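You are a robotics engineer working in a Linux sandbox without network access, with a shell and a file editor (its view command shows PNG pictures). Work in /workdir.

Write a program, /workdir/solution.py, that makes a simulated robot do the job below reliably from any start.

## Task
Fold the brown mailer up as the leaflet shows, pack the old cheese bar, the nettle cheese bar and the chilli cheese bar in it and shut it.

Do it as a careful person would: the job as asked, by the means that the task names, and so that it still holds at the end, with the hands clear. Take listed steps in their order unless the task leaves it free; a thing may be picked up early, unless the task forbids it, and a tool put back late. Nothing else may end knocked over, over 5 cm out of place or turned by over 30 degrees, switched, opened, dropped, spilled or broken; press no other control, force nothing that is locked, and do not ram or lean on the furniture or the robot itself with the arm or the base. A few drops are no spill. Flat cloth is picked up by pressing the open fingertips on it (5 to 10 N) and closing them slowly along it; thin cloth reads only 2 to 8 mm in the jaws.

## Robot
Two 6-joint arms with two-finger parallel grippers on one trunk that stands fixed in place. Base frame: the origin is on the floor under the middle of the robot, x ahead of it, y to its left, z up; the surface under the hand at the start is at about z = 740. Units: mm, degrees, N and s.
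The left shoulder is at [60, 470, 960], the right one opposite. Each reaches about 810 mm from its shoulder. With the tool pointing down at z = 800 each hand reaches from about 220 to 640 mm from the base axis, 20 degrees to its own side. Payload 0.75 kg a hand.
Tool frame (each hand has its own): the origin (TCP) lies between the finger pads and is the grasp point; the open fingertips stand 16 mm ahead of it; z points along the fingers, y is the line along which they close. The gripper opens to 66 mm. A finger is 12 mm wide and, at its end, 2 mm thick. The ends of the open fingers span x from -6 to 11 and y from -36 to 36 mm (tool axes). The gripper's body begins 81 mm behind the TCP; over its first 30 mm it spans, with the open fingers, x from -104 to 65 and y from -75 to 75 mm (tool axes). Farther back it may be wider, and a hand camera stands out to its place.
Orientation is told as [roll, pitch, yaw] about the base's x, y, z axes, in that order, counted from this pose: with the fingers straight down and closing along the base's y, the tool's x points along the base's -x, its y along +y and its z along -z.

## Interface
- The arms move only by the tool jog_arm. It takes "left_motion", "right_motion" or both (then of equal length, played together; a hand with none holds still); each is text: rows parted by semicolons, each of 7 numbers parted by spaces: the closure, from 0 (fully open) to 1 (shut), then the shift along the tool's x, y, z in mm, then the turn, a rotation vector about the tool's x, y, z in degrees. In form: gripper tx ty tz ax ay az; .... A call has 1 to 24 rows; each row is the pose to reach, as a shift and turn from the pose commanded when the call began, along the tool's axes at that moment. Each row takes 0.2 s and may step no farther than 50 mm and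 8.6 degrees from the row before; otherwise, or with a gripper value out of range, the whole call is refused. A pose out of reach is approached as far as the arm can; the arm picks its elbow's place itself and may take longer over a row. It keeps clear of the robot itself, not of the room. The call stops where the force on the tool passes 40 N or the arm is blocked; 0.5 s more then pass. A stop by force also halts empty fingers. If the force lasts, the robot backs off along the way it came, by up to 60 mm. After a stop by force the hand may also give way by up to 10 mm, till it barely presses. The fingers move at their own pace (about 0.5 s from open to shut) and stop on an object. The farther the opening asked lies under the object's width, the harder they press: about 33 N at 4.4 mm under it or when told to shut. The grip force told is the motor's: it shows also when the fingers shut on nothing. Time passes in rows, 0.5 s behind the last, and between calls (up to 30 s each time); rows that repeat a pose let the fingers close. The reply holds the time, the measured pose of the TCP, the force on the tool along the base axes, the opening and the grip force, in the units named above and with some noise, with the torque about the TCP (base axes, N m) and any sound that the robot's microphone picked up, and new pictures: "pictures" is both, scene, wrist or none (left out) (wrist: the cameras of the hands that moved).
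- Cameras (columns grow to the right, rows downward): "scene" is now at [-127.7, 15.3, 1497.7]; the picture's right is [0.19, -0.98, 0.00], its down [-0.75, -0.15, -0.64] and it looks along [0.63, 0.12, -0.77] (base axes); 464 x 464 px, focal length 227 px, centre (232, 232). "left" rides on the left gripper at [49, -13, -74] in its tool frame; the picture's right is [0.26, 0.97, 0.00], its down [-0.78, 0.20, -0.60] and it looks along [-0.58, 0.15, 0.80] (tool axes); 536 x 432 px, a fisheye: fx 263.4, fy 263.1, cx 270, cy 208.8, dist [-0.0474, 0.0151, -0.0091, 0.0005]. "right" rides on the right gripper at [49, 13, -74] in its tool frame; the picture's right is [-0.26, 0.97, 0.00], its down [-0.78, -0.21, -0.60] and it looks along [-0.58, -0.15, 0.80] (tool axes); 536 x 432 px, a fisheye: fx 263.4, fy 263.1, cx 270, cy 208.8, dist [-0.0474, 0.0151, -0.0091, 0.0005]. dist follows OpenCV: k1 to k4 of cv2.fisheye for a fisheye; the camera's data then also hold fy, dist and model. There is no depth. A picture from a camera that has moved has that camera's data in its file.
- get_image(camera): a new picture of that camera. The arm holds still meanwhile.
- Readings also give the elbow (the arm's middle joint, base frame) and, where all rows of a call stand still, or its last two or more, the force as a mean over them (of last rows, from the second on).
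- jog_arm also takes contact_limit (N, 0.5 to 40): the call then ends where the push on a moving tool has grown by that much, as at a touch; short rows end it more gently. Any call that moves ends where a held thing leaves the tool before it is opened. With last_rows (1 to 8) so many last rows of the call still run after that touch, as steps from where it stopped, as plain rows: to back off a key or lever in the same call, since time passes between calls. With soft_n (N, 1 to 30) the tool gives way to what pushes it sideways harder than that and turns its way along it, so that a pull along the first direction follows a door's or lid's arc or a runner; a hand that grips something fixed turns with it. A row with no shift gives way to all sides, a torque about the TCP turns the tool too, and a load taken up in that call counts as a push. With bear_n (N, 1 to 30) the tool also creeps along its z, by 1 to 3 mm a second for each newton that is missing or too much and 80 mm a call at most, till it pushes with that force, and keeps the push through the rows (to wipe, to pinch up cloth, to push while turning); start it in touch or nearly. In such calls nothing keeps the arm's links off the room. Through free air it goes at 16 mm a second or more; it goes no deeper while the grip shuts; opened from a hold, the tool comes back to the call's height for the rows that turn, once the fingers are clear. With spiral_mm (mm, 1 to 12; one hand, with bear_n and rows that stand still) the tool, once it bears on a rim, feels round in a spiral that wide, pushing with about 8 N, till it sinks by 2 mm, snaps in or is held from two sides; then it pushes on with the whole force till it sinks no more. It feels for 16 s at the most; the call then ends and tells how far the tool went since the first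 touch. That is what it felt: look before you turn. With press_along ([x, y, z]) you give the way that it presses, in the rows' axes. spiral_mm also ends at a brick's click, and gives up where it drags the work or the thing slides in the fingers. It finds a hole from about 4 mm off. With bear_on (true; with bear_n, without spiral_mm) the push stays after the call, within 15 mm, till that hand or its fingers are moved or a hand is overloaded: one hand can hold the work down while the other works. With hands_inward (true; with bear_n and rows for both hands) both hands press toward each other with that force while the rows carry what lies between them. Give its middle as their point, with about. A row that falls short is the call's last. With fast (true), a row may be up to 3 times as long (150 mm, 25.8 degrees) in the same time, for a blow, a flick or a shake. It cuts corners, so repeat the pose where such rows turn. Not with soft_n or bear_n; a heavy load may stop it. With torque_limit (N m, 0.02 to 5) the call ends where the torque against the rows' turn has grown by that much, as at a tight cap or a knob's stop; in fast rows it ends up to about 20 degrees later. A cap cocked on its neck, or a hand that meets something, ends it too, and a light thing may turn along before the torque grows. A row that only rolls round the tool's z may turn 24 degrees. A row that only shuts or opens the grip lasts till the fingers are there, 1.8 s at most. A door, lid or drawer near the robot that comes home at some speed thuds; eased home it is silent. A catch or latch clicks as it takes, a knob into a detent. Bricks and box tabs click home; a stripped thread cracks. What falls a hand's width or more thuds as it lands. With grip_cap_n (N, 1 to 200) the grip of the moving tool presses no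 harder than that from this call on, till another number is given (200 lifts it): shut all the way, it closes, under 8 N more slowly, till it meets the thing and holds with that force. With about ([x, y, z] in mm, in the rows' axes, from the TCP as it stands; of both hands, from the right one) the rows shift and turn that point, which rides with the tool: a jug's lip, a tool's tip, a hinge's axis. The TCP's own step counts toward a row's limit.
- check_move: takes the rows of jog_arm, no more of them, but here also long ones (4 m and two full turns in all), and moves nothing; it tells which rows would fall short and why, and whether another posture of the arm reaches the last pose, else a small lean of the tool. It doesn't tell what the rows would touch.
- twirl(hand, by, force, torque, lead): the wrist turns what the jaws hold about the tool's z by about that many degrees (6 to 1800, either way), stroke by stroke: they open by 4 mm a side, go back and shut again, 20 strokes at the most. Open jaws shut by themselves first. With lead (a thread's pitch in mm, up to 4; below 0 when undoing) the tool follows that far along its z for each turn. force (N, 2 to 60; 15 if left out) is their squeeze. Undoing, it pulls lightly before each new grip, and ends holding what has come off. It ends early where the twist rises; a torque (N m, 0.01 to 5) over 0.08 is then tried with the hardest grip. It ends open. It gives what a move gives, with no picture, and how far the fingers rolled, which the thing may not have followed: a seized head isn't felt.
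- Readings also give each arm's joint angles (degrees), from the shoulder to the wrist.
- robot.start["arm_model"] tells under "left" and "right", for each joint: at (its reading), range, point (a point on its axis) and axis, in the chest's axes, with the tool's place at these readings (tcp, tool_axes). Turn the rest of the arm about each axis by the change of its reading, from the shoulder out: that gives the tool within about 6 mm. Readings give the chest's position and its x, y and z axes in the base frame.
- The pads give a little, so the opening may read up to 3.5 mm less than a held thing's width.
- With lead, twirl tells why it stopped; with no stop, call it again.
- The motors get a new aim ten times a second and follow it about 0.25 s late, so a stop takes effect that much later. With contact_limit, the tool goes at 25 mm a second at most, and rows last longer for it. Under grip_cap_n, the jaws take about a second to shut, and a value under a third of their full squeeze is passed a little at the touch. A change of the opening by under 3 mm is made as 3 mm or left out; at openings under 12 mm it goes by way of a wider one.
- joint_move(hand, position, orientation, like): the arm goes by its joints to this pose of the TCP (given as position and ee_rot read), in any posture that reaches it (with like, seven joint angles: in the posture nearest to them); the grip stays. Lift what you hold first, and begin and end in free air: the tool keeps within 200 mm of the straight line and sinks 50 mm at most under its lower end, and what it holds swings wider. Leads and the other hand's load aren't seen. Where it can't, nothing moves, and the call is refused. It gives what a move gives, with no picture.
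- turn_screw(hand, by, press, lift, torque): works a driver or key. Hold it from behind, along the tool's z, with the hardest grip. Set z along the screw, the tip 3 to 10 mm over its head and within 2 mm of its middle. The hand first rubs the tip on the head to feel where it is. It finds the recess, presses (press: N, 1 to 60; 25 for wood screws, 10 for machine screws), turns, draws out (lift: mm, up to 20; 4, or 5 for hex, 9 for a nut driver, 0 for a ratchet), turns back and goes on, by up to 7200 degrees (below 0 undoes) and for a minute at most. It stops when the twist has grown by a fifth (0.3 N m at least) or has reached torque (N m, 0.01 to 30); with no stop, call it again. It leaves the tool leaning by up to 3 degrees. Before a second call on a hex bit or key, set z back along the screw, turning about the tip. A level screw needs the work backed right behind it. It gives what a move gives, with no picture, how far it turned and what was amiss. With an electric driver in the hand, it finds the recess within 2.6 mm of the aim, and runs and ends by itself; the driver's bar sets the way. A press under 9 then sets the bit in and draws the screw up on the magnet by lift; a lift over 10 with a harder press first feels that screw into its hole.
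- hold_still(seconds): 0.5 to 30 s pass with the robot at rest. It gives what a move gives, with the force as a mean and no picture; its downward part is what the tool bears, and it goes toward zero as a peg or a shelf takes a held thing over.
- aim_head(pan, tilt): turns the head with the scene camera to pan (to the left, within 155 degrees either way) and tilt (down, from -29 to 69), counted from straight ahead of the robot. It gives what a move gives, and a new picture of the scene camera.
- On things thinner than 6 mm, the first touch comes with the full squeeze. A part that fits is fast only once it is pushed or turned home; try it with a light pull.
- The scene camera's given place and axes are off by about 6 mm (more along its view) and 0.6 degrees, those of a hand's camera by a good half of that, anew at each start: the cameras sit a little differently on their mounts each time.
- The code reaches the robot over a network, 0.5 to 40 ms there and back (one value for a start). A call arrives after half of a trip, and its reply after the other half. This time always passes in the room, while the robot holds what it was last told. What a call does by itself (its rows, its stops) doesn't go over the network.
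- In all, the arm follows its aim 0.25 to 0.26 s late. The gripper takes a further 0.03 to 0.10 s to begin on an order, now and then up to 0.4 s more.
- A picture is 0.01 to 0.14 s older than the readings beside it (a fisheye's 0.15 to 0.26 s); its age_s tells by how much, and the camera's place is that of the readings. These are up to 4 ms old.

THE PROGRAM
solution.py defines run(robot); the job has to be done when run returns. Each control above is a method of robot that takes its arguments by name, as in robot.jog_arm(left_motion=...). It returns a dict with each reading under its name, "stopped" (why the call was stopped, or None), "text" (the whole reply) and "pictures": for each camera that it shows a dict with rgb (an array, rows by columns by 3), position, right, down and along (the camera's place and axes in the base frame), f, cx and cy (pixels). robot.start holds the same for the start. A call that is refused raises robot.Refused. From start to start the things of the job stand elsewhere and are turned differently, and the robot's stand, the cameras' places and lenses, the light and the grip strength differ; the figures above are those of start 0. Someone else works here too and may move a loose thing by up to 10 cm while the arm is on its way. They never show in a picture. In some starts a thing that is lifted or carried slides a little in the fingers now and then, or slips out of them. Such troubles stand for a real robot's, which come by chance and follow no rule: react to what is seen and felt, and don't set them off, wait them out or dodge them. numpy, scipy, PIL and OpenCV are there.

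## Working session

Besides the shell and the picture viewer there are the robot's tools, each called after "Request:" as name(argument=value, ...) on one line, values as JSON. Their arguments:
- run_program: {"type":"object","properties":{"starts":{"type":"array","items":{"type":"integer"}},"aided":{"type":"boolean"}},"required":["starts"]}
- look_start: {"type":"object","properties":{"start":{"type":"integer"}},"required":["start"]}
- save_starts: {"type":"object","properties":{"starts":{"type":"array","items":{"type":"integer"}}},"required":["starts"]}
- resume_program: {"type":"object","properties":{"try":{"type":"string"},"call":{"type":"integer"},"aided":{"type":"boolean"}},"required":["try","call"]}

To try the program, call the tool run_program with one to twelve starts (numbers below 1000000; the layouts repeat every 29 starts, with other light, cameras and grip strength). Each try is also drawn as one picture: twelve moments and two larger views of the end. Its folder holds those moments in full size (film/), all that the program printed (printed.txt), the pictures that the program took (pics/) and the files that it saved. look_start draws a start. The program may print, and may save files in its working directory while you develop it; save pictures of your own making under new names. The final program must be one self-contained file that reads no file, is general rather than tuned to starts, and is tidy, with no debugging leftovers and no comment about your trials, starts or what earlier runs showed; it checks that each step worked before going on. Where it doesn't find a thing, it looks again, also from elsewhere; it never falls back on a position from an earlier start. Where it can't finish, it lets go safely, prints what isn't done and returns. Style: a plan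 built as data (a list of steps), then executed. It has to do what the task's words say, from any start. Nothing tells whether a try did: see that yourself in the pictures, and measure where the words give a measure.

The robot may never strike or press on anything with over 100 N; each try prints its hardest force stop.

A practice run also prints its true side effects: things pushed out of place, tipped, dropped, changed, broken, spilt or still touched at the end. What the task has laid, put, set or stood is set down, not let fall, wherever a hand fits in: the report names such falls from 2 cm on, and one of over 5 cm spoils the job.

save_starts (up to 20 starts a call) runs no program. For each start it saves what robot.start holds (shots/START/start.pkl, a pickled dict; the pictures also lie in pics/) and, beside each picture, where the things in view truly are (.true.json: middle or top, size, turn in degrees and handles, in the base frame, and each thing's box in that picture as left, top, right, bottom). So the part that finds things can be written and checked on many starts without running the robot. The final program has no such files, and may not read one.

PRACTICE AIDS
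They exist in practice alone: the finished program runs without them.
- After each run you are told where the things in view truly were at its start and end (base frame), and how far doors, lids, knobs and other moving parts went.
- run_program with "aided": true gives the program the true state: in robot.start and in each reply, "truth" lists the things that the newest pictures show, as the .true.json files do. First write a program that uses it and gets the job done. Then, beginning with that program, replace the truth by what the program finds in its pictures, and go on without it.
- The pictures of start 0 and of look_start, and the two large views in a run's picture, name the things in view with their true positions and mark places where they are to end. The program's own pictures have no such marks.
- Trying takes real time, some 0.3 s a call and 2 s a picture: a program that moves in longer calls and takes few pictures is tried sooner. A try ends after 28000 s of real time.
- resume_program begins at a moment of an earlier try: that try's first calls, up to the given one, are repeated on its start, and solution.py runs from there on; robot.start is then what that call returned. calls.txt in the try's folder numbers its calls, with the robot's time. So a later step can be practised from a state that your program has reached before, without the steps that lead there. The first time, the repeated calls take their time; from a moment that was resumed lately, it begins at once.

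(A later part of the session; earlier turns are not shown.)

```bash
cd /workdir && cat src/d_world.py src/dev.py; cat x3.py src/x3.py 2>/dev/null; cat vt.py
```

```text
# ---------------------------------------------------------------- looking

HEAD_AIMS = ((0, 55), (18, 60), (-18, 60))
LOOKOUT = Way(at=(-10, 190, 165), turn=leaning(90, 33, 90), finger=0)
CALIBRATION_TURNS = ((100, 42, 150), (115, 20, 90), (90, 33, 90), (180, 18, 0), (90, 52, 50), (90, 45, 0), (90, 45, -60), (180, 15, 180))


def snapshots(rig, *hands):
    """Pictures of the hands' cameras, taken when the arms have come to rest."""
    rig.wait(0.6)
    return [dict(rig.robot.get_image(camera=hand.name)['pictures'][hand.name], like=hand.q) for hand in hands]


def hand_view(hand, picture):
    return View(picture, hand.camera(hand.readings_in(picture)), hand.mount)


def open_hands(rig):
    if min(hand.aim.grip for hand in rig.hands.values()) < OPEN:
        rig.move([Way(gap=OPEN, time=0.6)], [Way(gap=OPEN, time=0.6)], grip_cap_n=200)


def overview(rig, attempt=0):
    """Take the hands out of the head's sight, and return its view of the table."""
    for side in (1, -1):
        rig.use((0, 0, 0), side)
        rig.jump(rig.near, Way(at=(300, 450, 250), turn=leaning(90, 10, 90), finger=0))
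    pan, tilt = HEAD_AIMS[attempt % len(HEAD_AIMS)]
    picture = rig.robot.aim_head(pan=pan, tilt=tilt)['pictures']['scene']
    position, axes = camera_pose(picture)
    keep('scene', rig, picture)
    return View(picture, (position + axes @ rig.head[0], axes @ rig.head[1]))


def survey(rig, attempt=0):
    """Find the bars that lie about, the leaflet and the bare table."""
    scene, view = rig.scene, overview(rig, attempt)
    scene.leaflet = find_leaflet(view)
    bare = (np.abs(view.tint) < 0.035) & (np.abs(view.light - 0.95) < 0.25)
    points, bare = view.from_above(bare.astype(np.float32), (450, 0, 0), 500, 1300, 6)
    scene.table = points[cv2.erode(bare, np.ones((3, 3))) > 0.9]
    for name in BAR_COLOURS:
        if name not in scene.packed:
            match, place = find_bar(view, name, (450, 0), 1150, 3, range(0, 180, 15))
            scene.bars.pop(name, None)
            if match > 0.5:
                scene.bars[name] = place
    return view


def look(rig, *bent):
    """See where the mailer is now, and how far its creases are bent; those named may have changed much."""
    scene = rig.scene
    for side in (1, -1):
        rig.use((*scene.place[:2], np.clip(scene.place[2], -8, 8)), side)
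        rig.jump(rig.near, LOOKOUT)
    open_hands(rig)
    pictures = snapshots(rig, *rig.hands.values())
    keep('look', rig, pictures, bent)
    fit = track([hand_view(hand, picture) for hand, picture in zip(rig.hands.values(), pictures)], scene, bent)
    scene.place, scene.angles = fit.place, fit.angles
    compare(rig, fit)


def track(views, scene, bent):
    doubts = {name: 4 if abs(scene.angles.get(name, 0)) > 5 else 1 for name in NAMES[1:]}
    doubts.update({name: 20 for name in bent})
    fit = Fit(views, scene.place, scene.angles, 15, doubts, (0.7, 0.2))
    fit.search(least=5)
    fit.refine()
    for name in bent:
        if name[0] in ('front ear', 'back ear', 'wing'):
            fit.scan(name, -20, 125)
    return fit


def learn_arms(rig):
    """Take pictures of the flat blank from many sides, and learn from them where the hands really are."""
    scene, pictures = rig.scene, {hand: [] for hand in rig.hands.values()}
    for side, hand in rig.hands.items():
        points = rig.obstacles(hand)
        for (toward, lean, yaw) in CALIBRATION_TURNS:
            turn = leaning(toward, lean, yaw)
            for x, y in ((90, 110 * abs(sin(yaw))), (90, 120), (40, 120), (20, 170)):
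                rig.use((*placed(vec(x, side * y, 0), scene.place)[:2], 0), side)
                way = Way(at=-turn[:, 2] * (135 + lean / 3), turn=turn, finger=0)
                aim = rig.target(hand.aim, way)
                if rig.posture(hand, [aim]) is not None and rig.stretch(hand, aim) < 585 and clearance(aim.tcp, aim.tool, OPEN, points) > 35:
                    rig.jump(hand, way)
                    pictures[hand] += snapshots(rig, hand)
                    break
        rig.use((0, 0, 0), side)
        rig.jump(hand, Way(at=(300, 450, 250), turn=leaning(90, 10, 90), finger=0))
    keep('cal', rig, list(pictures.values()))
    scene.place, share = calibrate(pictures, scene.place)
    print('calibrated', share, [len(p) for p in pictures.values()], np.sqrt((LAST ** 2).mean(0)))
    for hand in pictures:
        hand.aim = Aim(*hand.true_pose(hand.q), gap=hand.aim.gap, grip=hand.aim.grip)
    if share < 0.65:
        raise Trouble('the pictures of the blank do not agree')


def calibrate(pictures, place):
    """Fit each arm's errors to its pictures of the flat blank.  Returns the blank's place and the share of pictures that agree."""
    sightings = []
    for hand, shots in pictures.items():
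        views = [hand_view(hand, picture) for picture in shots]
        hand.mount = find_mount(views[0], np.mean([view.light for view in views], 0), MOUNT[hand.side])
        for picture in shots:
            fit = Fit([hand_view(hand, picture)], place, {}, 0, {}, (18, 4))
            fit.search()
            fit.refine((10, 6, 3, 2))
            if fit.match > 0.7 and fit.seen > 60:
                doubt = np.linalg.inv(fit.information) + np.diag(np.repeat((0.4, 0.08), 3) ** 2)
                sightings.append((hand, hand.readings_in(picture), fit.poses(fit.values)[2][0], np.linalg.cholesky(np.linalg.inv(doubt)).T))
    if min(sum(sighting[0] is hand for sighting in sightings) for hand in pictures) < 4:
        return place, 0

    def misses(values):
        errors, frame = dict(zip(pictures, values[3:].reshape(2, -1))), rot(0, 0, values[2])
        apart = []
        for hand, q, (position, axes), weight in sightings:
            told, told_axes = hand.camera(q, errors[hand])
            apart.append(weight @ np.append(placed(position, values[:3]) - told, rotvec(frame @ axes @ told_axes.T)))
        return np.append(apart, (values - prior) / doubts)

    prior, doubts = np.concatenate([place, USUAL_ERRORS, USUAL_ERRORS]), np.concatenate([(30, 30, 5), ERROR_DOUBTS, ERROR_DOUBTS])
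    values = least_squares(misses, prior, x_scale=doubts).x
    result = least_squares(misses, values, x_scale=doubts, loss='cauchy', f_scale=2.5)
    for hand, errors in zip(pictures, result.x[3:].reshape(2, -1)):
        hand.errors = errors
    agreeing = np.linalg.norm(result.fun[:6 * len(sightings)].reshape(-1, 6), axis=1) < 7
    global LAST; LAST = result.fun[:6 * len(sightings)].reshape(-1, 6)
    return result.x[:3], agreeing.sum() / sum(map(len, pictures.values()))


# ---- development aids
import pickle, sys
np.set_printoptions(precision=1, suppress=True, linewidth=200)
TN={'front wall':'front','back wall':'back','lid':'lid','tuck':'tuck','tuck flap':'tuck','lid tuck':'tuck'}
for _s,_n in ((1,'left'),(-1,'right')):
    for _a,_b in (('front ear','front ear'),('back ear','back ear'),('lid wing','wing'),('outer wall','outer'),('wall top','top'),('inner wall','inner')): TN[_n+' '+_a]=(_b,_s)
def things(r):
    t=r.get('truth',[]); return t.get('things',[]) if isinstance(t,dict) else t
def short(k): return k[0] if isinstance(k,str) else 'LR'[k[1]<0]+''.join(w[0] for w in k[0].split())
def truth_state(r):
    place=None; ang={}
    for t in things(r):
        if t['name']=='brown mailer': place=(t['centre'][0],t['centre'][1],t['yaw']+90,t['centre'][2],t['tilt'])
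        elif 'now' in t: ang[TN.get(t['name'][13:],t['name'])]=t['now']
    return place,ang
def truth(r):
    p,a=truth_state(r)
    return ('M%d,%d y%d z%d t%d '%p if p else '')+' '.join(sorted('%s=%.0f'%(short(k),v) for k,v in a.items() if abs(v)>1.5))
SEEN={}
def say(rig,tag,hand=None):
    hand=hand or rig.near; want=rig.axes.T@(hand.aim.tip-rig.origin); I=lambda v:','.join('%.0f'%x for x in v)
    p,a=truth_state(rig.reply); new=[]
    if p and np.abs(vec(*p)-SEEN.get('M',0)).max()>1.4: SEEN['M']=vec(*p); new.append('M%d,%d y%d z%d t%d'%p)
    for k,v in a.items():
        if abs(v-SEEN.get(k,0))>1.4: SEEN[k]=v; new.append('%s=%.0f'%(short(k),v))
    print('%.0f'%rig.reply['time_s'],tag,I(want),'e'+I(rig.tip(hand)-want),'F'+I(rig.axes.T@rig.reply[hand.name+'_wrist_force']),'op%.0f'%rig.opening(hand),*sorted(new),*rig.sounds); rig.sounds.clear()
def onwall(rig):
    p,a=truth_state(rig.reply)
    if not p: return
    A=side_angles(*[a.get((k,rig.side),0) for k in ('outer','top','inner')]); R,t=folded(A)['inner',1]; q=R.T@(rig.tip(rig.near)-t)
    print('      (%.0f,%.0f,%.0f) L%.0f off%.0f'%(*A.values(),q[1]-INNER_Y,q[2]))
def load_cal(rig,start):
    for h in rig.hands.values():
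        h.errors=np.array(CAL[start][h.name][:17]); h.settle(rig.reply)
def resync(rig,up=0):
    for h in rig.hands.values():
        rig.jump(h,Way(by=(0,0,up)))
CAL={0: {'left': [4.4, 2.643, 2.583, -0.138, 0.531, 0.221, -0.452, -0.331, 0.334, 1.763, 0.679, -0.225, -0.948, 0.254, 0.249, 0.119, 0.012, -0.875, 0.319, 6.774, -0.062, -0.026, -0.319], 'right': [-0.889, 0.668, 3.574, -0.301, 0.269, 0.252, 0.514, 0.008, 0.061, -1.721, -1.622, 1.266, -0.775, 0.254, -0.487, 0.071, 0.003, 3.469, 2.195, -1.043, 0.025, -0.082, 0.269]}, 19: {'left': [-1.367, -0.338, 2.196, -0.058, 0.414, 0.055, -0.112, 0.173, -0.43, 0.436, -0.444, 5.434, -0.72, 0.261, -0.512, 0.133, 0.18, 0.148, -1.1, -1.126, 0.008, 0.157, -0.114], 'right': [8.313, -1.715, 2.891, -0.13, 1.053, -0.004, -0.009, -0.804, -0.114, 0.097, 2.141, -0.525, -0.991, 0.021, 0.122, -0.025, -0.344, -1.521, 2.411, -4.498, -0.034, -0.108, 0.086]}}
for _s in CAL.values():
    for _v in _s.values(): _v[2]-=3
np.set_printoptions(suppress=True)
def begin(robot,start,side=1,place=None,angles=None):
    rig=Rig(robot,Scene()); load_cal(rig,start)
    if place is None:
        place=truth_state(robot.start)[0][:3]
    rig.use(place,side); rig.scene.place=vec(*place); rig.scene.angles=dict(angles or {})
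    if robot.start.get('fake'): FAKE.place=place; FAKE.angles=angles or {}
    return rig
def locate(rig,side,place,**ang):
    if rig.robot.start.get('fake'): FAKE.place=place; FAKE.angles.update(ang); a=FAKE.angles
    else: p,a=truth_state(rig.reply); place=p[:3] if p else place; a={**ang,**a}
    rig.use(place,side); rig.scene.place=vec(*place); rig.scene.angles.update(a); return a

def foot(rig,tag=''):
    p,a=truth_state(rig.reply)
    if not p: return
    v=[a.get((k,rig.side),0) for k in ('outer','top','inner')]; q=on(('inner',1),side_angles(*v),0,229)
    print('  ',tag,'(%.1f,%.1f,%.1f) foot %.1f,%.1f op%.1f ff%.0f'%(*v,q[1],q[2],rig.opening(rig.near),rig.reply[rig.near.name+'_finger_force']),'F',np.round(rig.reply[rig.near.name+'_wrist_force']))

KEPT=[]
def keep(tag,rig,*data):
    if rig.robot.start.get('fake'): return
    sc=rig.scene; r=rig.robot.hold_still(seconds=.5) if tag=='look' else rig.reply
    KEPT.append(dict(tag=tag,data=data,truth=things(r),place=sc.place,angles=dict(sc.angles),bars=dict(sc.bars),time=r['time_s'],head=rig.head,
        cal={h.name:(h.errors,h.mount) for h in rig.hands.values()})); rig.last_truth=r
    pickle.dump(KEPT[-1],open('keep%02d_%s.pkl'%(len(KEPT),tag),'wb'))
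def compare(rig,fit):
    p,a=truth_state(getattr(rig,'last_truth',{})); A=fit.angles
    d=' d%.1f,%.1f,%.1f'%tuple(fit.place-p[:3]) if p else ''
    print('%.0f look %.0f,%.0f,%.0f%s m%.2f/%d'%(rig.reply['time_s'],*fit.place,d,fit.match,fit.seen),' '.join('%s=%.0f(%.0f)'%(short(k),A[k],v) for k,v in a.items() if k in A and abs(A[k]-v)>3))
def run(robot):
    rig=Rig(robot,Scene()); sc=rig.scene
    view=survey(rig); sc.place=find_mailer(view,{}); print(sc.place,sc.bars,len(sc.leaflet))
    learn_arms(rig)
    for h in rig.hands.values(): print(h.errors,h.mount[0]-MOUNT[h.side][0])
    look(rig)
    for side in (1,-1):
        rig.use((*sc.place[:2],0),side)
        for turn in (leaning(90,15,90),leaning(90,45,90),leaning(90,45,0)):
            spot=vec(20,40,CARD)
            rig.jump(rig.near,Way(at=spot+(0,0,40),turn=turn,finger=0))
            rig.move([Way(gap=0,time=.6),Way(at=spot+(0,0,8))]); zs=[]
            for dz in (5,2,-1,-4,-8,-14):
                rig.move([Way(at=spot+(0,0,dz),speed=15)]); zs.append(rig.tip(rig.near)[2]-CARD)
            print(side,np.array(zs)); rig.move([Way(by=(0,0,50))])
        rig.jump(rig.near,LOOKOUT)
"""vision test helpers"""
import pickle, json, time, sys
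exec(''.join(open('/workdir/src/'+f).read() for f in ('a_geom.py','b_motion.py','c_model.py','d_vision.py')))
import os
for _f in ('d_world.py',):
    if os.path.exists('/workdir/src/'+_f): exec(open('/workdir/src/'+_f).read())
exec(open('/workdir/src/dev.py').read())
np.set_printoptions(precision=2,suppress=True,linewidth=200)
def overlay(fit,scale=1):
    out=[]; turns,shifts,cams=fit.poses(fit.values)
    for v,c in zip(fit.views,cams):
        im=np.clip(v.rgb[:,:,::-1]*150,0,255).astype(np.uint8); im[v.clear==0]//=2; im=cv2.resize(im,None,fx=scale,fy=scale,interpolation=cv2.INTER_CUBIC)
        p,pt,px,n,b=fit.edges(v,turns,shifts,c)
        for u,bb in zip(px,b): cv2.circle(im,tuple((((u+.5)*scale-.5)*8).astype(int)),5,(0,0,255) if np.isinf(bb) else (255,0,0),-1,cv2.LINE_AA,3)
        if v.warp is not None: im=im[::-1,::-1]
        c_=np.zeros((int(464*scale),int(536*scale),3),np.uint8); c_[:im.shape[0],:im.shape[1]]=im; out.append(c_)
    return out
def sheet(ims,cols,path='/workdir/tmp/a.png',scale=1):
    ims=list(ims)
    while len(ims)%cols: ims.append(ims[0]*0)
    im=np.vstack([np.hstack(ims[i:i+cols]) for i in range(0,len(ims),cols)]); cv2.imwrite(path,cv2.resize(im,None,fx=scale,fy=scale,interpolation=cv2.INTER_AREA))
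def shot(s):
    r=pickle.load(open(f'/workdir/shots/{s}/start.pkl','rb')); T={}
    for cam in ('scene','left','right'):
        t=json.load(open(f'/workdir/shots/{s}/pics/000_{cam}.true.json')); T.update({x['name']:x for x in (t['things'] if isinstance(t,dict) else t)})
    return r,T
def kept(run,tag=''):
    import glob
    return [pickle.load(open(f,'rb')) for f in sorted(glob.glob(f'/workdir/runs/{run}*/keep*{tag}*.pkl'))]
def hands_of(k=None):
    r=shot(0)[0]; H=[Hand(n,r) for n in ('left','right')]
    if k:
        for h in H: h.errors,h.mount=k['cal'][h.name]
    return H
```

```bash
cd /workdir && cat src/e_fold.py src/f_pack.py src/g_close.py
```

```text
# ---------------------------------------------------------------- folding

def ready(rig, hand, turn, then=(), x=-30):
    """Turn a hand the way it is needed, out on its own side where there is room for that."""
    rig.jump(hand, Way(at=(x, 270 if hand is rig.near else -270, 120), turn=turn, finger=0), then)


def hold_floor(rig, x=-8, y=-42, turn=leaning(-110, 19, 180), gap=0, force=24):
    """Bring the far hand over the floor panel, and return the way points that press on it."""
    spot = vec(x, y, CARD)
    ready(rig, rig.far, rot(0, 0, -25) @ turn)
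    return [Way(at=spot + (-12, -30, 90), turn=turn, gap=gap, speed=150), Way(at=spot + (0, 0, 9), speed=120), Way(at=spot, speed=25),
            Way(push=(0, 0, -force))]


def let_floor_go():
    return [Way(push=(0, 0, 0)), Way(by=(0, -4, 15)), Way(by=(-12, -26, 75), speed=150),
            Way(at=(-30, -270, 120), turn=leaning(-110, 16, 155), speed=150)]


def pinch_up(rig, crease, toward, yaw, length, angle, grip=13, back=0):
    """Bend a flat flap up a little: one finger presses by its crease, the other takes its edge along."""
    spot = vec(*crease, CARD) - 3.5 * vec(cos(toward), sin(toward), 0)
    finger = -1 if cos(yaw + 90 - toward) > 0 else 1
    level, tipped = (leaning(toward, lean) @ DOWN @ leaning(180, back, yaw) for lean in (2, -angle))
    ready(rig, rig.near, level, [Way(at=spot, turn=tipped, finger=finger)])
    rig.move([Way(at=spot + (0, 0, 75), finger=finger, gap=OPEN, speed=150)])
    for _ in range(3):
        rig.move([Way(at=spot + (0, 0, 25), turn=level, speed=120), Way(at=spot + (0, 0, 6)), Way(at=spot, speed=20),
                  Way(push=(0, 0, -11 - grip), time=0.4)])
        rig.move([Way(gap=length + 1, grip=length - 9), Way()], grip_cap_n=grip)
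        say(rig, 'pinch')
        rig.move([Way(turn=tipped, time=angle / 9)])
        held = rig.opening(rig.near) > length - 7
        if held:
            rig.wait(4)
        say(rig, 'lifted')
        rig.move([Way(gap=OPEN, push=(0, 0, -6), time=0.4), Way(push=(0, 0, 0), time=0.4), Way(by=(0, 0, 25))], grip_cap_n=200)
        if held:
            return
    raise Trouble('a flap would not come up')


def ear_grip(wall, ear, slant):
    """Tool axes with the pads flat on the left back ear and the fingers slanting toward its lower edge."""
    turn = folded({'back': wall, ('back ear', 1): ear})['back ear', 1][0]
    return turn @ aimed(vec(-sin(slant), -cos(slant), 0), vec(-cos(slant), sin(slant), 0))


def on_ear(wall, ear, z=CARD / 2):
    return on(('back ear', 1), {'back': wall, ('back ear', 1): ear}, 87, 126, z)


def slide(rig, start, goal):
    """Drag the flat blank over the table with a fingertip on each back ear."""
    ways = {}
    for hand, sign in ((rig.near, 1), (rig.far, -1)):
        spot, turn = vec(85, sign * 120, CARD), leaning(sign * 115, 25, sign * 30)
        (origin, axes), (new_origin, new_axes) = rig.frame(start), rig.frame(goal)
        shift = axes.T @ (new_origin + new_axes @ spot - origin) - spot
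        push = 8 * shift / max(np.linalg.norm(shift), 10) + (0, 0, -13)
        rig.jump(hand, Way(at=spot + (0, sign * 20, 70), turn=turn, finger=0))
        ways[sign] = [Way(at=spot + (0, 0, 8), gap=0, time=0.8), Way(at=spot, time=0.4), Way(push=(0, 0, -13), time=0.4),
                      Way(push=push), Way(at=spot, turn=turn, place=goal, time=0.6 + np.abs(goal - start).max() / 50),
                      Way(time=0.4), Way(push=(0, 0, 0), time=0.6), Way(by=(0, sign * 30, 70), gap=OPEN, time=0.6)]
    rig.move(ways[1], ways[-1])
    say(rig, 'slid')


def raise_back(rig, goal):
    slant = 40

    def roll(wall, ear, press, **more):
        return Way(at=on_ear(wall, ear), turn=ear_grip(wall, ear, slant), finger=0, push=(0, 0, -press), **more)

    pinch_up(rig, (87, EAR_Y), 90, 0, 55, 34, grip=8)
    rig.move([Way(by=(0, 60, 80), speed=150)])
    scoop = [Way(at=(94, 114, 4), speed=50), Way(at=on_ear(0, 48, -0.5), turn=ear_grip(0, 48, slant))]
    up = [roll(25, 36, 0), roll(50, 12, 2), roll(72, -12, 3), roll(76, -5, 2)]
    rig.jump(rig.near, Way(at=(96, 175, 60), turn=ear_grip(0, 40, 0), finger=1), scoop + up + [roll(147, -21, 0, place=goal)])
    rig.move([Way(at=(96, 168, 12)), Way(at=(96, 162, 4), speed=40)], hold_floor(rig, -20, 0, leaning(-90, 30, 90), 36))
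    rig.move(scoop + [Way(gap=CARD, grip=0, time=1.2), Way(time=0.2)])
    say(rig, 'clamped')
    rig.move(up)
    say(rig, 'up')
    drag = unit(rig.axes.T @ vec(*goal[:2] - rig.origin[:2], 0)) * 9 + (0, 0, -11)
    rig.move([Way(time=0.6), roll(76, -5, 2, place=goal, time=2.4), Way(time=0.6)],
             [Way(push=drag, time=0.6), Way(at=(-20, 0, CARD), turn=leaning(-90, 30, 90), place=goal, time=2.4),
              Way(push=(0, 0, -10), time=0.6)])
    rig.use(goal, rig.side)
    say(rig, 'moved')
    rig.move(far=let_floor_go())
    say(rig, 'free')
    rig.move([roll(100, -5, 0), roll(120, -7, 2), roll(135, -13, 4), roll(147, -21, 6)])
    rig.wait(9)
    say(rig, 'dwell')
    rig.move([roll(130, -10, 0), roll(110, 0, 0), roll(93, 5, 0)])
    say(rig, 'back')
    rig.move([Way(gap=30, time=1.0), Way(by=-60 * ear_grip(90, 0, slant)[:, 2]), Way(by=(0, 40, 50))], pictures='both')
    say(rig, 'off')


def raise_front(rig):
    def hook(wall, force=0, off=0):
        turn = rot(-min(25, wall / 3), 0, 0) @ leaning(180, 12, 90)
        edge = on('front', {'front': wall}, -119, 35, -off) + 10 * turn[:, 2]
        face = on('front', {'front': wall}, -WALL_X - 49, 35, -off)
        return Way(at=edge if wall < 75 else face, turn=turn, finger=1, gap=np.interp(wall, (75, 120), (OPEN, 45)),
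                   push=force * vec(sin(wall), 0, cos(wall)) + (np.interp(wall, (12, 20, 45, 70), (0, 5, 5, 0)), 0, 0), speed=40)

    pinch_up(rig, (-WALL_X, 35), 180, 90, 60, 27)
    start = hook(12)
    rig.move([Way(at=start.at + (-12, 0, 25), turn=start.turn, finger=1)])
    rig.move([Way(at=(start.at[0] - 9, 35, 2.5), speed=40)], hold_floor(rig, 28, -36, leaning(-149, 22, 180), 0))
    say(rig, 'held', rig.far)
    rig.move([Way(at=(start.at[0], 35, 2.5), speed=25)] + [hook(wall, wall / 24) for wall in (20, 30, 45, 60)])
    say(rig, 'w60')
    rig.move([hook(wall, wall / 24) for wall in (74, 90, 105, 120, 135, 146)])
    say(rig, 'over')
    rig.wait(9)
    say(rig, 'dwell')
    rig.move([hook(wall, (wall - 85) / 12) for wall in (130, 115, 100, 85)] + [hook(85, 0, 10)])
    say(rig, 'back')
    rig.move([Way(by=(-10, 20, 60)), Way(by=(0, 120, 30), speed=150)], let_floor_go(), pictures='both')
    say(rig, 'off')


EAR_POKES = {'back': ((98, 114), (48, 51), (91, 120), (26, 26), (43, 43)),
             'front': ((86, 70), (33, 31), (76, 76), (28, 28), (39, 39))}


def fold_ear(rig, wall, wall_angle, over=152):
    sign = 1 if wall == 'back' else -1

    def poke(ear, force=0):
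        toward, lean, yaw, out, along = (np.interp(ear, (30, 150), pair) for pair in EAR_POKES[wall])
        angles = {wall: wall_angle, (wall + ear_, 1): ear}
        spot = on((wall + ear_, 1), angles, sign * (WALL_X + out), EAR_Y + along, -3)
        return Way(at=spot, turn=leaning(toward, lean, yaw), finger=0, gap=0, speed=60,
                   push=force * folded(angles)[wall + ear_, 1][0][:, 2])

    ear_ = ' ear'
    start = poke(-22)
    sweep = [poke(ear, ear / 70) for ear in np.linspace(0, over, 9)]
    ready(rig, rig.near, start.turn, sweep, x=start.at[0])
    rig.move([Way(at=start.at + (0, 40, 30), gap=0, speed=150), start] + sweep)
    say(rig, 'over')
    rig.wait(8)
    rig.move([poke(ear) for ear in (130, 110, 90, 72)] + [Way(by=(0, 80, 75), speed=120)])
    say(rig, 'off')


def stand_walls(rig):
    """Push the front and back walls upright from outside, since folding the ears leaves them leaning."""
    rig.move([Way(at=(-92, 135, 75), turn=leaning(85, 46, 90), finger=0, gap=0, speed=150), Way(at=(-92, 78, 47), speed=120),
              Way(at=(-70, 78, 47), speed=50), Way(time=0.6), Way(at=(-82, 78, 47), speed=20), Way(at=(-90, 140, 85), speed=150)])
    say(rig, 'front')
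    rig.move([Way(at=(-20, 190, 100), speed=150), Way(at=(115, 170, 90), turn=leaning(85, 50, 90), speed=150),
              Way(at=(115, 114, 80), speed=120), Way(at=(57, 114, 84), speed=50), Way(time=0.6)])
    say(rig, 'back')
    rig.move([Way(at=(85, 114, 82), speed=25), Way(at=(85, 190, 110), speed=150)])
    say(rig, 'off')


def side_angles(outer, top, inner):
    return {('outer', 1): outer, ('top', 1): top, ('inner', 1): inner}


def roll_side(rig):
    x = -25

    def hook(angles, lean, yaw, overlap, force, gap=0):
        slope = max(sum(angles), 100 - lean)
        edge = on(('inner', 1), side_angles(*angles), np.interp(yaw, (0, 90), (x, -12)), 227.6, 0)
        return Way(at=edge - overlap * vec(0, cos(slope), sin(slope)) + (2 + yaw / 30) * vec(0, cos(lean), -sin(lean)),
                   turn=leaning(90, lean, yaw), finger=-1, gap=gap, push=(0, -force, 0), speed=50)

    def straddle(lean, y, z, press, clear=-0.5):
        skew, back = np.interp(lean, (0, 12, 22, 32, 50), (0, 15, 24, 24, 6)), np.interp(lean, (0, 12, 22, 32), (17, 21, 16, 0))
        turn = leaning(90, lean) @ rot(0, 0, -skew) @ rot(0, -back, 0)
        gap = (OUTER_Y + CARD / 2 + clear + 5 * abs(turn[1, 0]) - y) / turn[1, 1]
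        return Way(at=(x, y, z), turn=turn, finger=-1, gap=gap, push=(0, -1.5, -press), speed=40, time=0.6)

    pinch_up(rig, (-8, INNER_Y), 90, 180, 58.5, 30, back=5)
    rig.move([Way(by=(0, 90, 70), speed=150)])
    start = hook((0, 0, 13), 40, 90, 5, 0)
    curl = [hook((5, 3, 20), 40, 90, 8, 3), hook((12, 11, 30), 40, 90, 12, 3), hook((28, 10, 27), 42, 90, 20, 2),
            hook((48, 9, 26), 46, 60, 26, 2), hook((68, 8, 24), 50, 20, 32, 2), hook((84, 7, 22), 52, 0, 40, 2, 30)]
    bend = [straddle(52, 91, 78, 3, 4), straddle(52, 86, 70, 6), straddle(52, 84, 59, 7), straddle(52, 83, 53, 7)]
    down = [straddle(40, 78, 42, 4), straddle(25, 74, 30, 3), straddle(10, 72, 20, 2), straddle(-3, 73, 19, 1)]
    rig.jump(rig.near, Way(at=start.at + (0, 40, 70), turn=start.turn, finger=0), curl + bend + down)
    rig.move([Way(at=start.at + (0, 14, 20), gap=0), Way(at=(*start.at[:2] + (0, 10), 5), speed=40)], hold_floor(rig))
    rig.move([Way(at=(*start.at[:2], 5), speed=25)])
    rig.move(curl + bend)
    say(rig, 'bent'); say(rig, 'far', rig.far)
    rig.wait(3)
    rig.move(far=let_floor_go())
    rig.move(down)
    seat_tabs(rig)


def seat_tabs(rig):
    """With the fingers astride a rolled wall: squeeze its tabs over their slots, let them in and press them home."""
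    astride, ridge = leaning(90, -3) @ rot(0, -17, 0), vec(-24, 97, 63)
    for _ in range(3):
        rig.sounds.clear()
        rig.move([Way(at=(-25, 100.3, 21), turn=astride, finger=0, gap=9, grip=0, push=(0, 0, 0), time=1.4), Way()], grip_cap_n=200)
        foot(rig, 'shut')
        rig.move([Way(time=0.6), Way(at=(-23, 100.3, 12), push=(0, 0, -3), time=1.2), Way(time=0.6)], grip_cap_n=3)
        foot(rig, 'light')
        rig.move([Way(gap=30, push=(0, 0, 0), time=0.6), Way(time=0.4), Way(by=(-17, 0, 75))], grip_cap_n=200)
        foot(rig, 'open')
        rig.jump(rig.near, Way(at=ridge + (0, 10, 30), turn=leaning(90, 4, 90)))
        rig.move([Way(at=ridge + (0, 0, 12), gap=0, time=0.8), Way(at=ridge, speed=25), Way(push=(0, 0, -25), time=1.0), Way(time=0.6),
                  Way(push=(0, 0, 0), time=0.5), Way(by=(0, 0, 25))])
        foot(rig, 'pressed')
        if any('click' in sound for sound in rig.sounds):
            return rig.move([Way(by=(0, 120, 40), speed=150)])
        rig.jump(rig.near, Way(at=(-42, 100, 90), turn=astride))
        rig.move([Way(gap=30, time=0.6), Way(at=(-25, 100.3, 21))])
    raise Trouble('the tabs did not click into their slots')


# ---------------------------------------------------------------- the bars

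BAR_GRIP = 5        # N; soft food keeps a dent from about 7 N on
GRIP_HEIGHT = 6     # of the fingertips over what the bar lies on


def grasp(lean, yaw):
    """Where the fingertips go and how the tool is turned, in the frame of a bar."""
    return vec(7 * np.tan(np.radians(lean)), 0, GRIP_HEIGHT), leaning(180, lean, yaw)


def plan_grasp(rig, bar, leans):
    """The best way to take a bar: (hand, the frame that the grasp is meant in, lean, yaw), or None."""
    best = (0, None)
    for hand in rig.hands.values():
        points = rig.obstacles(hand)
        for end, skew, (yaw, lean) in itertools.product((0, 180), (0, -10, 10, -20, 20), leans):
            place = bar + (0, 0, end + skew)
            rig.use(place, hand.side)
            at, turn = grasp(lean, yaw)
            aims = [rig.target(hand.aim, Way(at=at + (0, 0, z), turn=turn, finger=0, gap=OPEN)) for z in (70, 35, 0)]
            q = rig.posture(hand, aims)
            if q is None:
                continue
            stretch = max(np.linalg.norm(aim.tcp - HAND * aim.tool[:, 2] - SHOULDER[hand.side]) for aim in aims)
            free = min(clearance(aim.tcp, aim.tool, OPEN, points) for aim in aims)
            if stretch < 594 and free > 2 and abs(q[5]) > 14:
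                score = 200 + 2 * min(free, 15) - 1.5 * abs(skew) - 0.3 * lean - 0.3 * max(stretch - 540, 0) + min(room(q), 15) - 10 * (q[5] < 0)
                best = max(best, (score, (hand, place, lean, yaw)), key=lambda rated: rated[0])
    return best[1]


def take(rig, hand, place, lean, yaw):
    """Grip a bar across its width and lift it."""
    rig.use(place, hand.side)
    at, turn = grasp(lean, yaw)
    down = [Way(at=at + (0, 0, 25), gap=OPEN, time=0.6), Way(at=at, speed=40)]
    rig.jump(hand, Way(at=at + (0, 0, 70), turn=turn, finger=0), down)
    rig.move(down)
    rig.move([Way(gap=BAR[1], grip=0, time=0.6), Way(time=1.4)], grip_cap_n=BAR_GRIP)
    say(rig, 'grip')
    if abs(rig.opening(hand) - BAR[1]) > 5:
        raise Trouble('the fingers missed the bar')
    hand.loaded = True
    rig.move([Way(by=(0, 0, 15), speed=40), Way(by=(0, 0, 55))], carrying=True)


def put_in(rig, lean, yaw, y):
    """Set the held bar down on the floor of the box, and push it on if its place is near a wall."""
    at, turn = grasp(lean, yaw)
    at = at + (4, np.clip(y, -34, 34), CARD)
    down = [Way(at=at + (0, 0, 80), speed=120), Way(at=at + (0, 0, 12)), Way(at=at - (0, 0, 1), speed=20), Way(time=0.4)]
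    rig.jump(rig.near, Way(at=(at[0] - 10, 190, at[2] + 85), turn=turn), down)
    rig.move(down, carrying=True)
    say(rig, 'down')
    rig.near.loaded = False
    rig.move([Way(gap=BAR[1] + 8, time=0.6), Way(time=0.4), Way(by=(0, 0, 24), speed=50)], grip_cap_n=200)
    if abs(y) > 34:
        way = np.sign(y)
        rig.move([Way(at=(at[0], way * 34 - way * 40, at[2] + 24), gap=0, time=0.8), Way(by=(0, 0, -22)),
                  Way(at=(at[0], y - way * (BAR[1] / 2 + 7), at[2] + 2), speed=30), Way(time=0.4), Way(by=(0, -way * 6, 20))])
    rig.move([Way(at=(at[0] - 15, 0, 100)), Way(at=(at[0] - 25, 200, 120), speed=150)])
    say(rig, 'off')


# ---------------------------------------------------------------- the lid

def hold_side(rig):
    """Grip the far side wall with the far hand."""
    turn = leaning(180, 15, 180)
    spot = vec(-37, -100, 42)
    ways = [Way(at=spot + (-8, 0, 30), gap=34, time=0.6), Way(at=spot), Way(gap=9, grip=0, time=1.0), Way(push=(0, 0, -8))]
    rig.jump(rig.far, Way(at=spot + (-20, -20, 50), turn=turn, finger=0), ways)
    rig.move(far=ways)


def let_side_go(rig):
    rig.move(far=[Way(gap=34, push=(0, 0, 0), time=0.6), Way(time=0.4), Way(by=(-12, 0, 40)), Way(by=(-5, -150, 40), speed=150)])


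def crease(rig, flap, spot, axes, angle, dwell):
    """Grip a flap of the lid by its faces and roll it round its crease, which leaves the lid upright."""
    def roll(bend, out=0):
        angles = {**rig.scene.angles, flap: bend}
        angles['lid'] = angles.get('lid', 0) + bend / 30
        turn = folded(angles)[flap][0] @ axes
        return Way(at=on(flap, angles, *spot) - out * turn[:, 2], turn=turn, finger=0)

    start, rest = rig.scene.angles.get(flap, 0), 0.58 * angle - 4
    bend = [roll(step) for step in np.linspace(start, angle, 6)]
    rig.jump(rig.near, roll(start, 60), bend)
    rig.move([Way(gap=46, time=0.6), bend[0], Way(gap=CARD, grip=0, time=1.0), Way()])
    say(rig, 'clamp')
    rig.move(bend[1:] + [Way(time=dwell)])
    say(rig, 'bent')
    rig.move([roll((angle + rest) / 2), roll(rest), Way(gap=36, time=0.6), roll(rest, 55)])
    say(rig, 'off')
    rig.scene.angles[flap] = rest


def crease_tuck(rig):
    crease(rig, 'tuck', (TUCK_X + 20, 66), aimed(vec(-cos(65), -sin(65), 0), vec(sin(65), -cos(65), 0)), 112, 3)


def crease_wing(rig):
    crease(rig, ('wing', 1), (175, WING_Y + 22), aimed(vec(-cos(64), -sin(64), 0), vec(-1, 0, 0)), 82, 0.4)


def squeeze_wing(rig, over):
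    """Take the wing on round its crease with the front finger, the other one backing the lid."""
    turn = leaning(90, 62, -90)

    def poke(wing, force=0):
        angles = {**rig.scene.angles, ('wing', 1): wing}
        at = on(('wing', 1), angles, 172, WING_Y + 36, -1)
        axes, shift = folded(angles)['lid']
        gap = min((at - shift) @ axes[:, 2] + np.interp(wing, (90, 120), (14, 0)), OPEN) if wing > 60 else 50
        return Way(at=at + (np.interp(wing, (50, 80, 110), (0, -5, 0)), 0, 0), turn=turn, finger=-1, gap=gap, push=(0, -force, 0), speed=50)

    start = poke(rig.scene.angles['wing', 1] - 12)
    ways = [poke(wing, np.interp(wing, (50, 90, 150), (0, 3, 2))) for wing in np.linspace(55, over, 6)]
    rig.move([Way(at=start.at + (0, 50, 15), turn=turn, finger=-1, gap=50), start])
    for way in ways:
        rig.move([way]); say(rig, 'w')
    rig.wait(8)
    rig.move([poke(wing) for wing in (130, 110, 90, 75)] + [Way(by=(0, 70, 30))])
    say(rig, 'off')


def close_lid(rig, over=150):
    """Bend the tuck in with the front finger while the other one takes the lid down, then press the lid home."""
    def wedge(lid, tuck, reach):
        angles = {**rig.scene.angles, 'lid': lid, 'tuck': tuck}
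        turn = rot(0, -0.2 * lid, 0) @ leaning(90, 25, 90)
        front = on('tuck', angles, TUCK_X + reach, 20, -0.5)
        axes, shift = folded(angles)['lid']
        gap = (front - shift) @ axes[:, 2] / (turn[:, 1] @ axes[:, 2]) + np.interp(tuck, (85, 115), (12, 0))
        return Way(at=front + (np.interp(tuck, (0, 90), (3, 0)), 0, 0), turn=turn, finger=1, gap=min(gap, OPEN), speed=45)

    def press(lid, x, gap, force):
        return Way(at=on('lid', {**rig.scene.angles, 'lid': lid}, x, 20, 0), turn=rot(0, -8, 0) @ leaning(90, 25, 90), finger=-1,
                   gap=gap, push=(0, 0, -force), speed=30)

    bend = [wedge(np.interp(tuck, (60, 110), (3, 0)), tuck, 36) for tuck in np.linspace(70, over, 5)]
    carry = [wedge(lid, 120, 32) for lid in (4, 25, 45, 60, 70)]
    home = [press(74, TUCK_X - 42, OPEN, 4), press(89, TUCK_X - 36, OPEN, 5), press(90, TUCK_X - 36, OPEN, 16)]
    rig.jump(rig.near, Way(at=bend[0].at + (0, 30, 45), turn=bend[0].turn, finger=1), bend + carry + home)
    rig.move([Way(gap=bend[0].gap, time=0.6)] + bend)
    rig.insist(6)
    say(rig, 'over')
    for way in carry:
        rig.move([way]); rig.insist(); say(rig, 'l'); print(rig.near.aim.push)
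    for way in home:
        rig.move([way]); say(rig, 'l')
    rig.wait(8)
    say(rig, 'pressed')
    rig.move([Way(push=(0, 0, 0), time=0.6), Way(by=(0, 0, 25), speed=25), Way(by=(0, 150, 60), speed=150)], pictures='both')
    say(rig, 'off')
```

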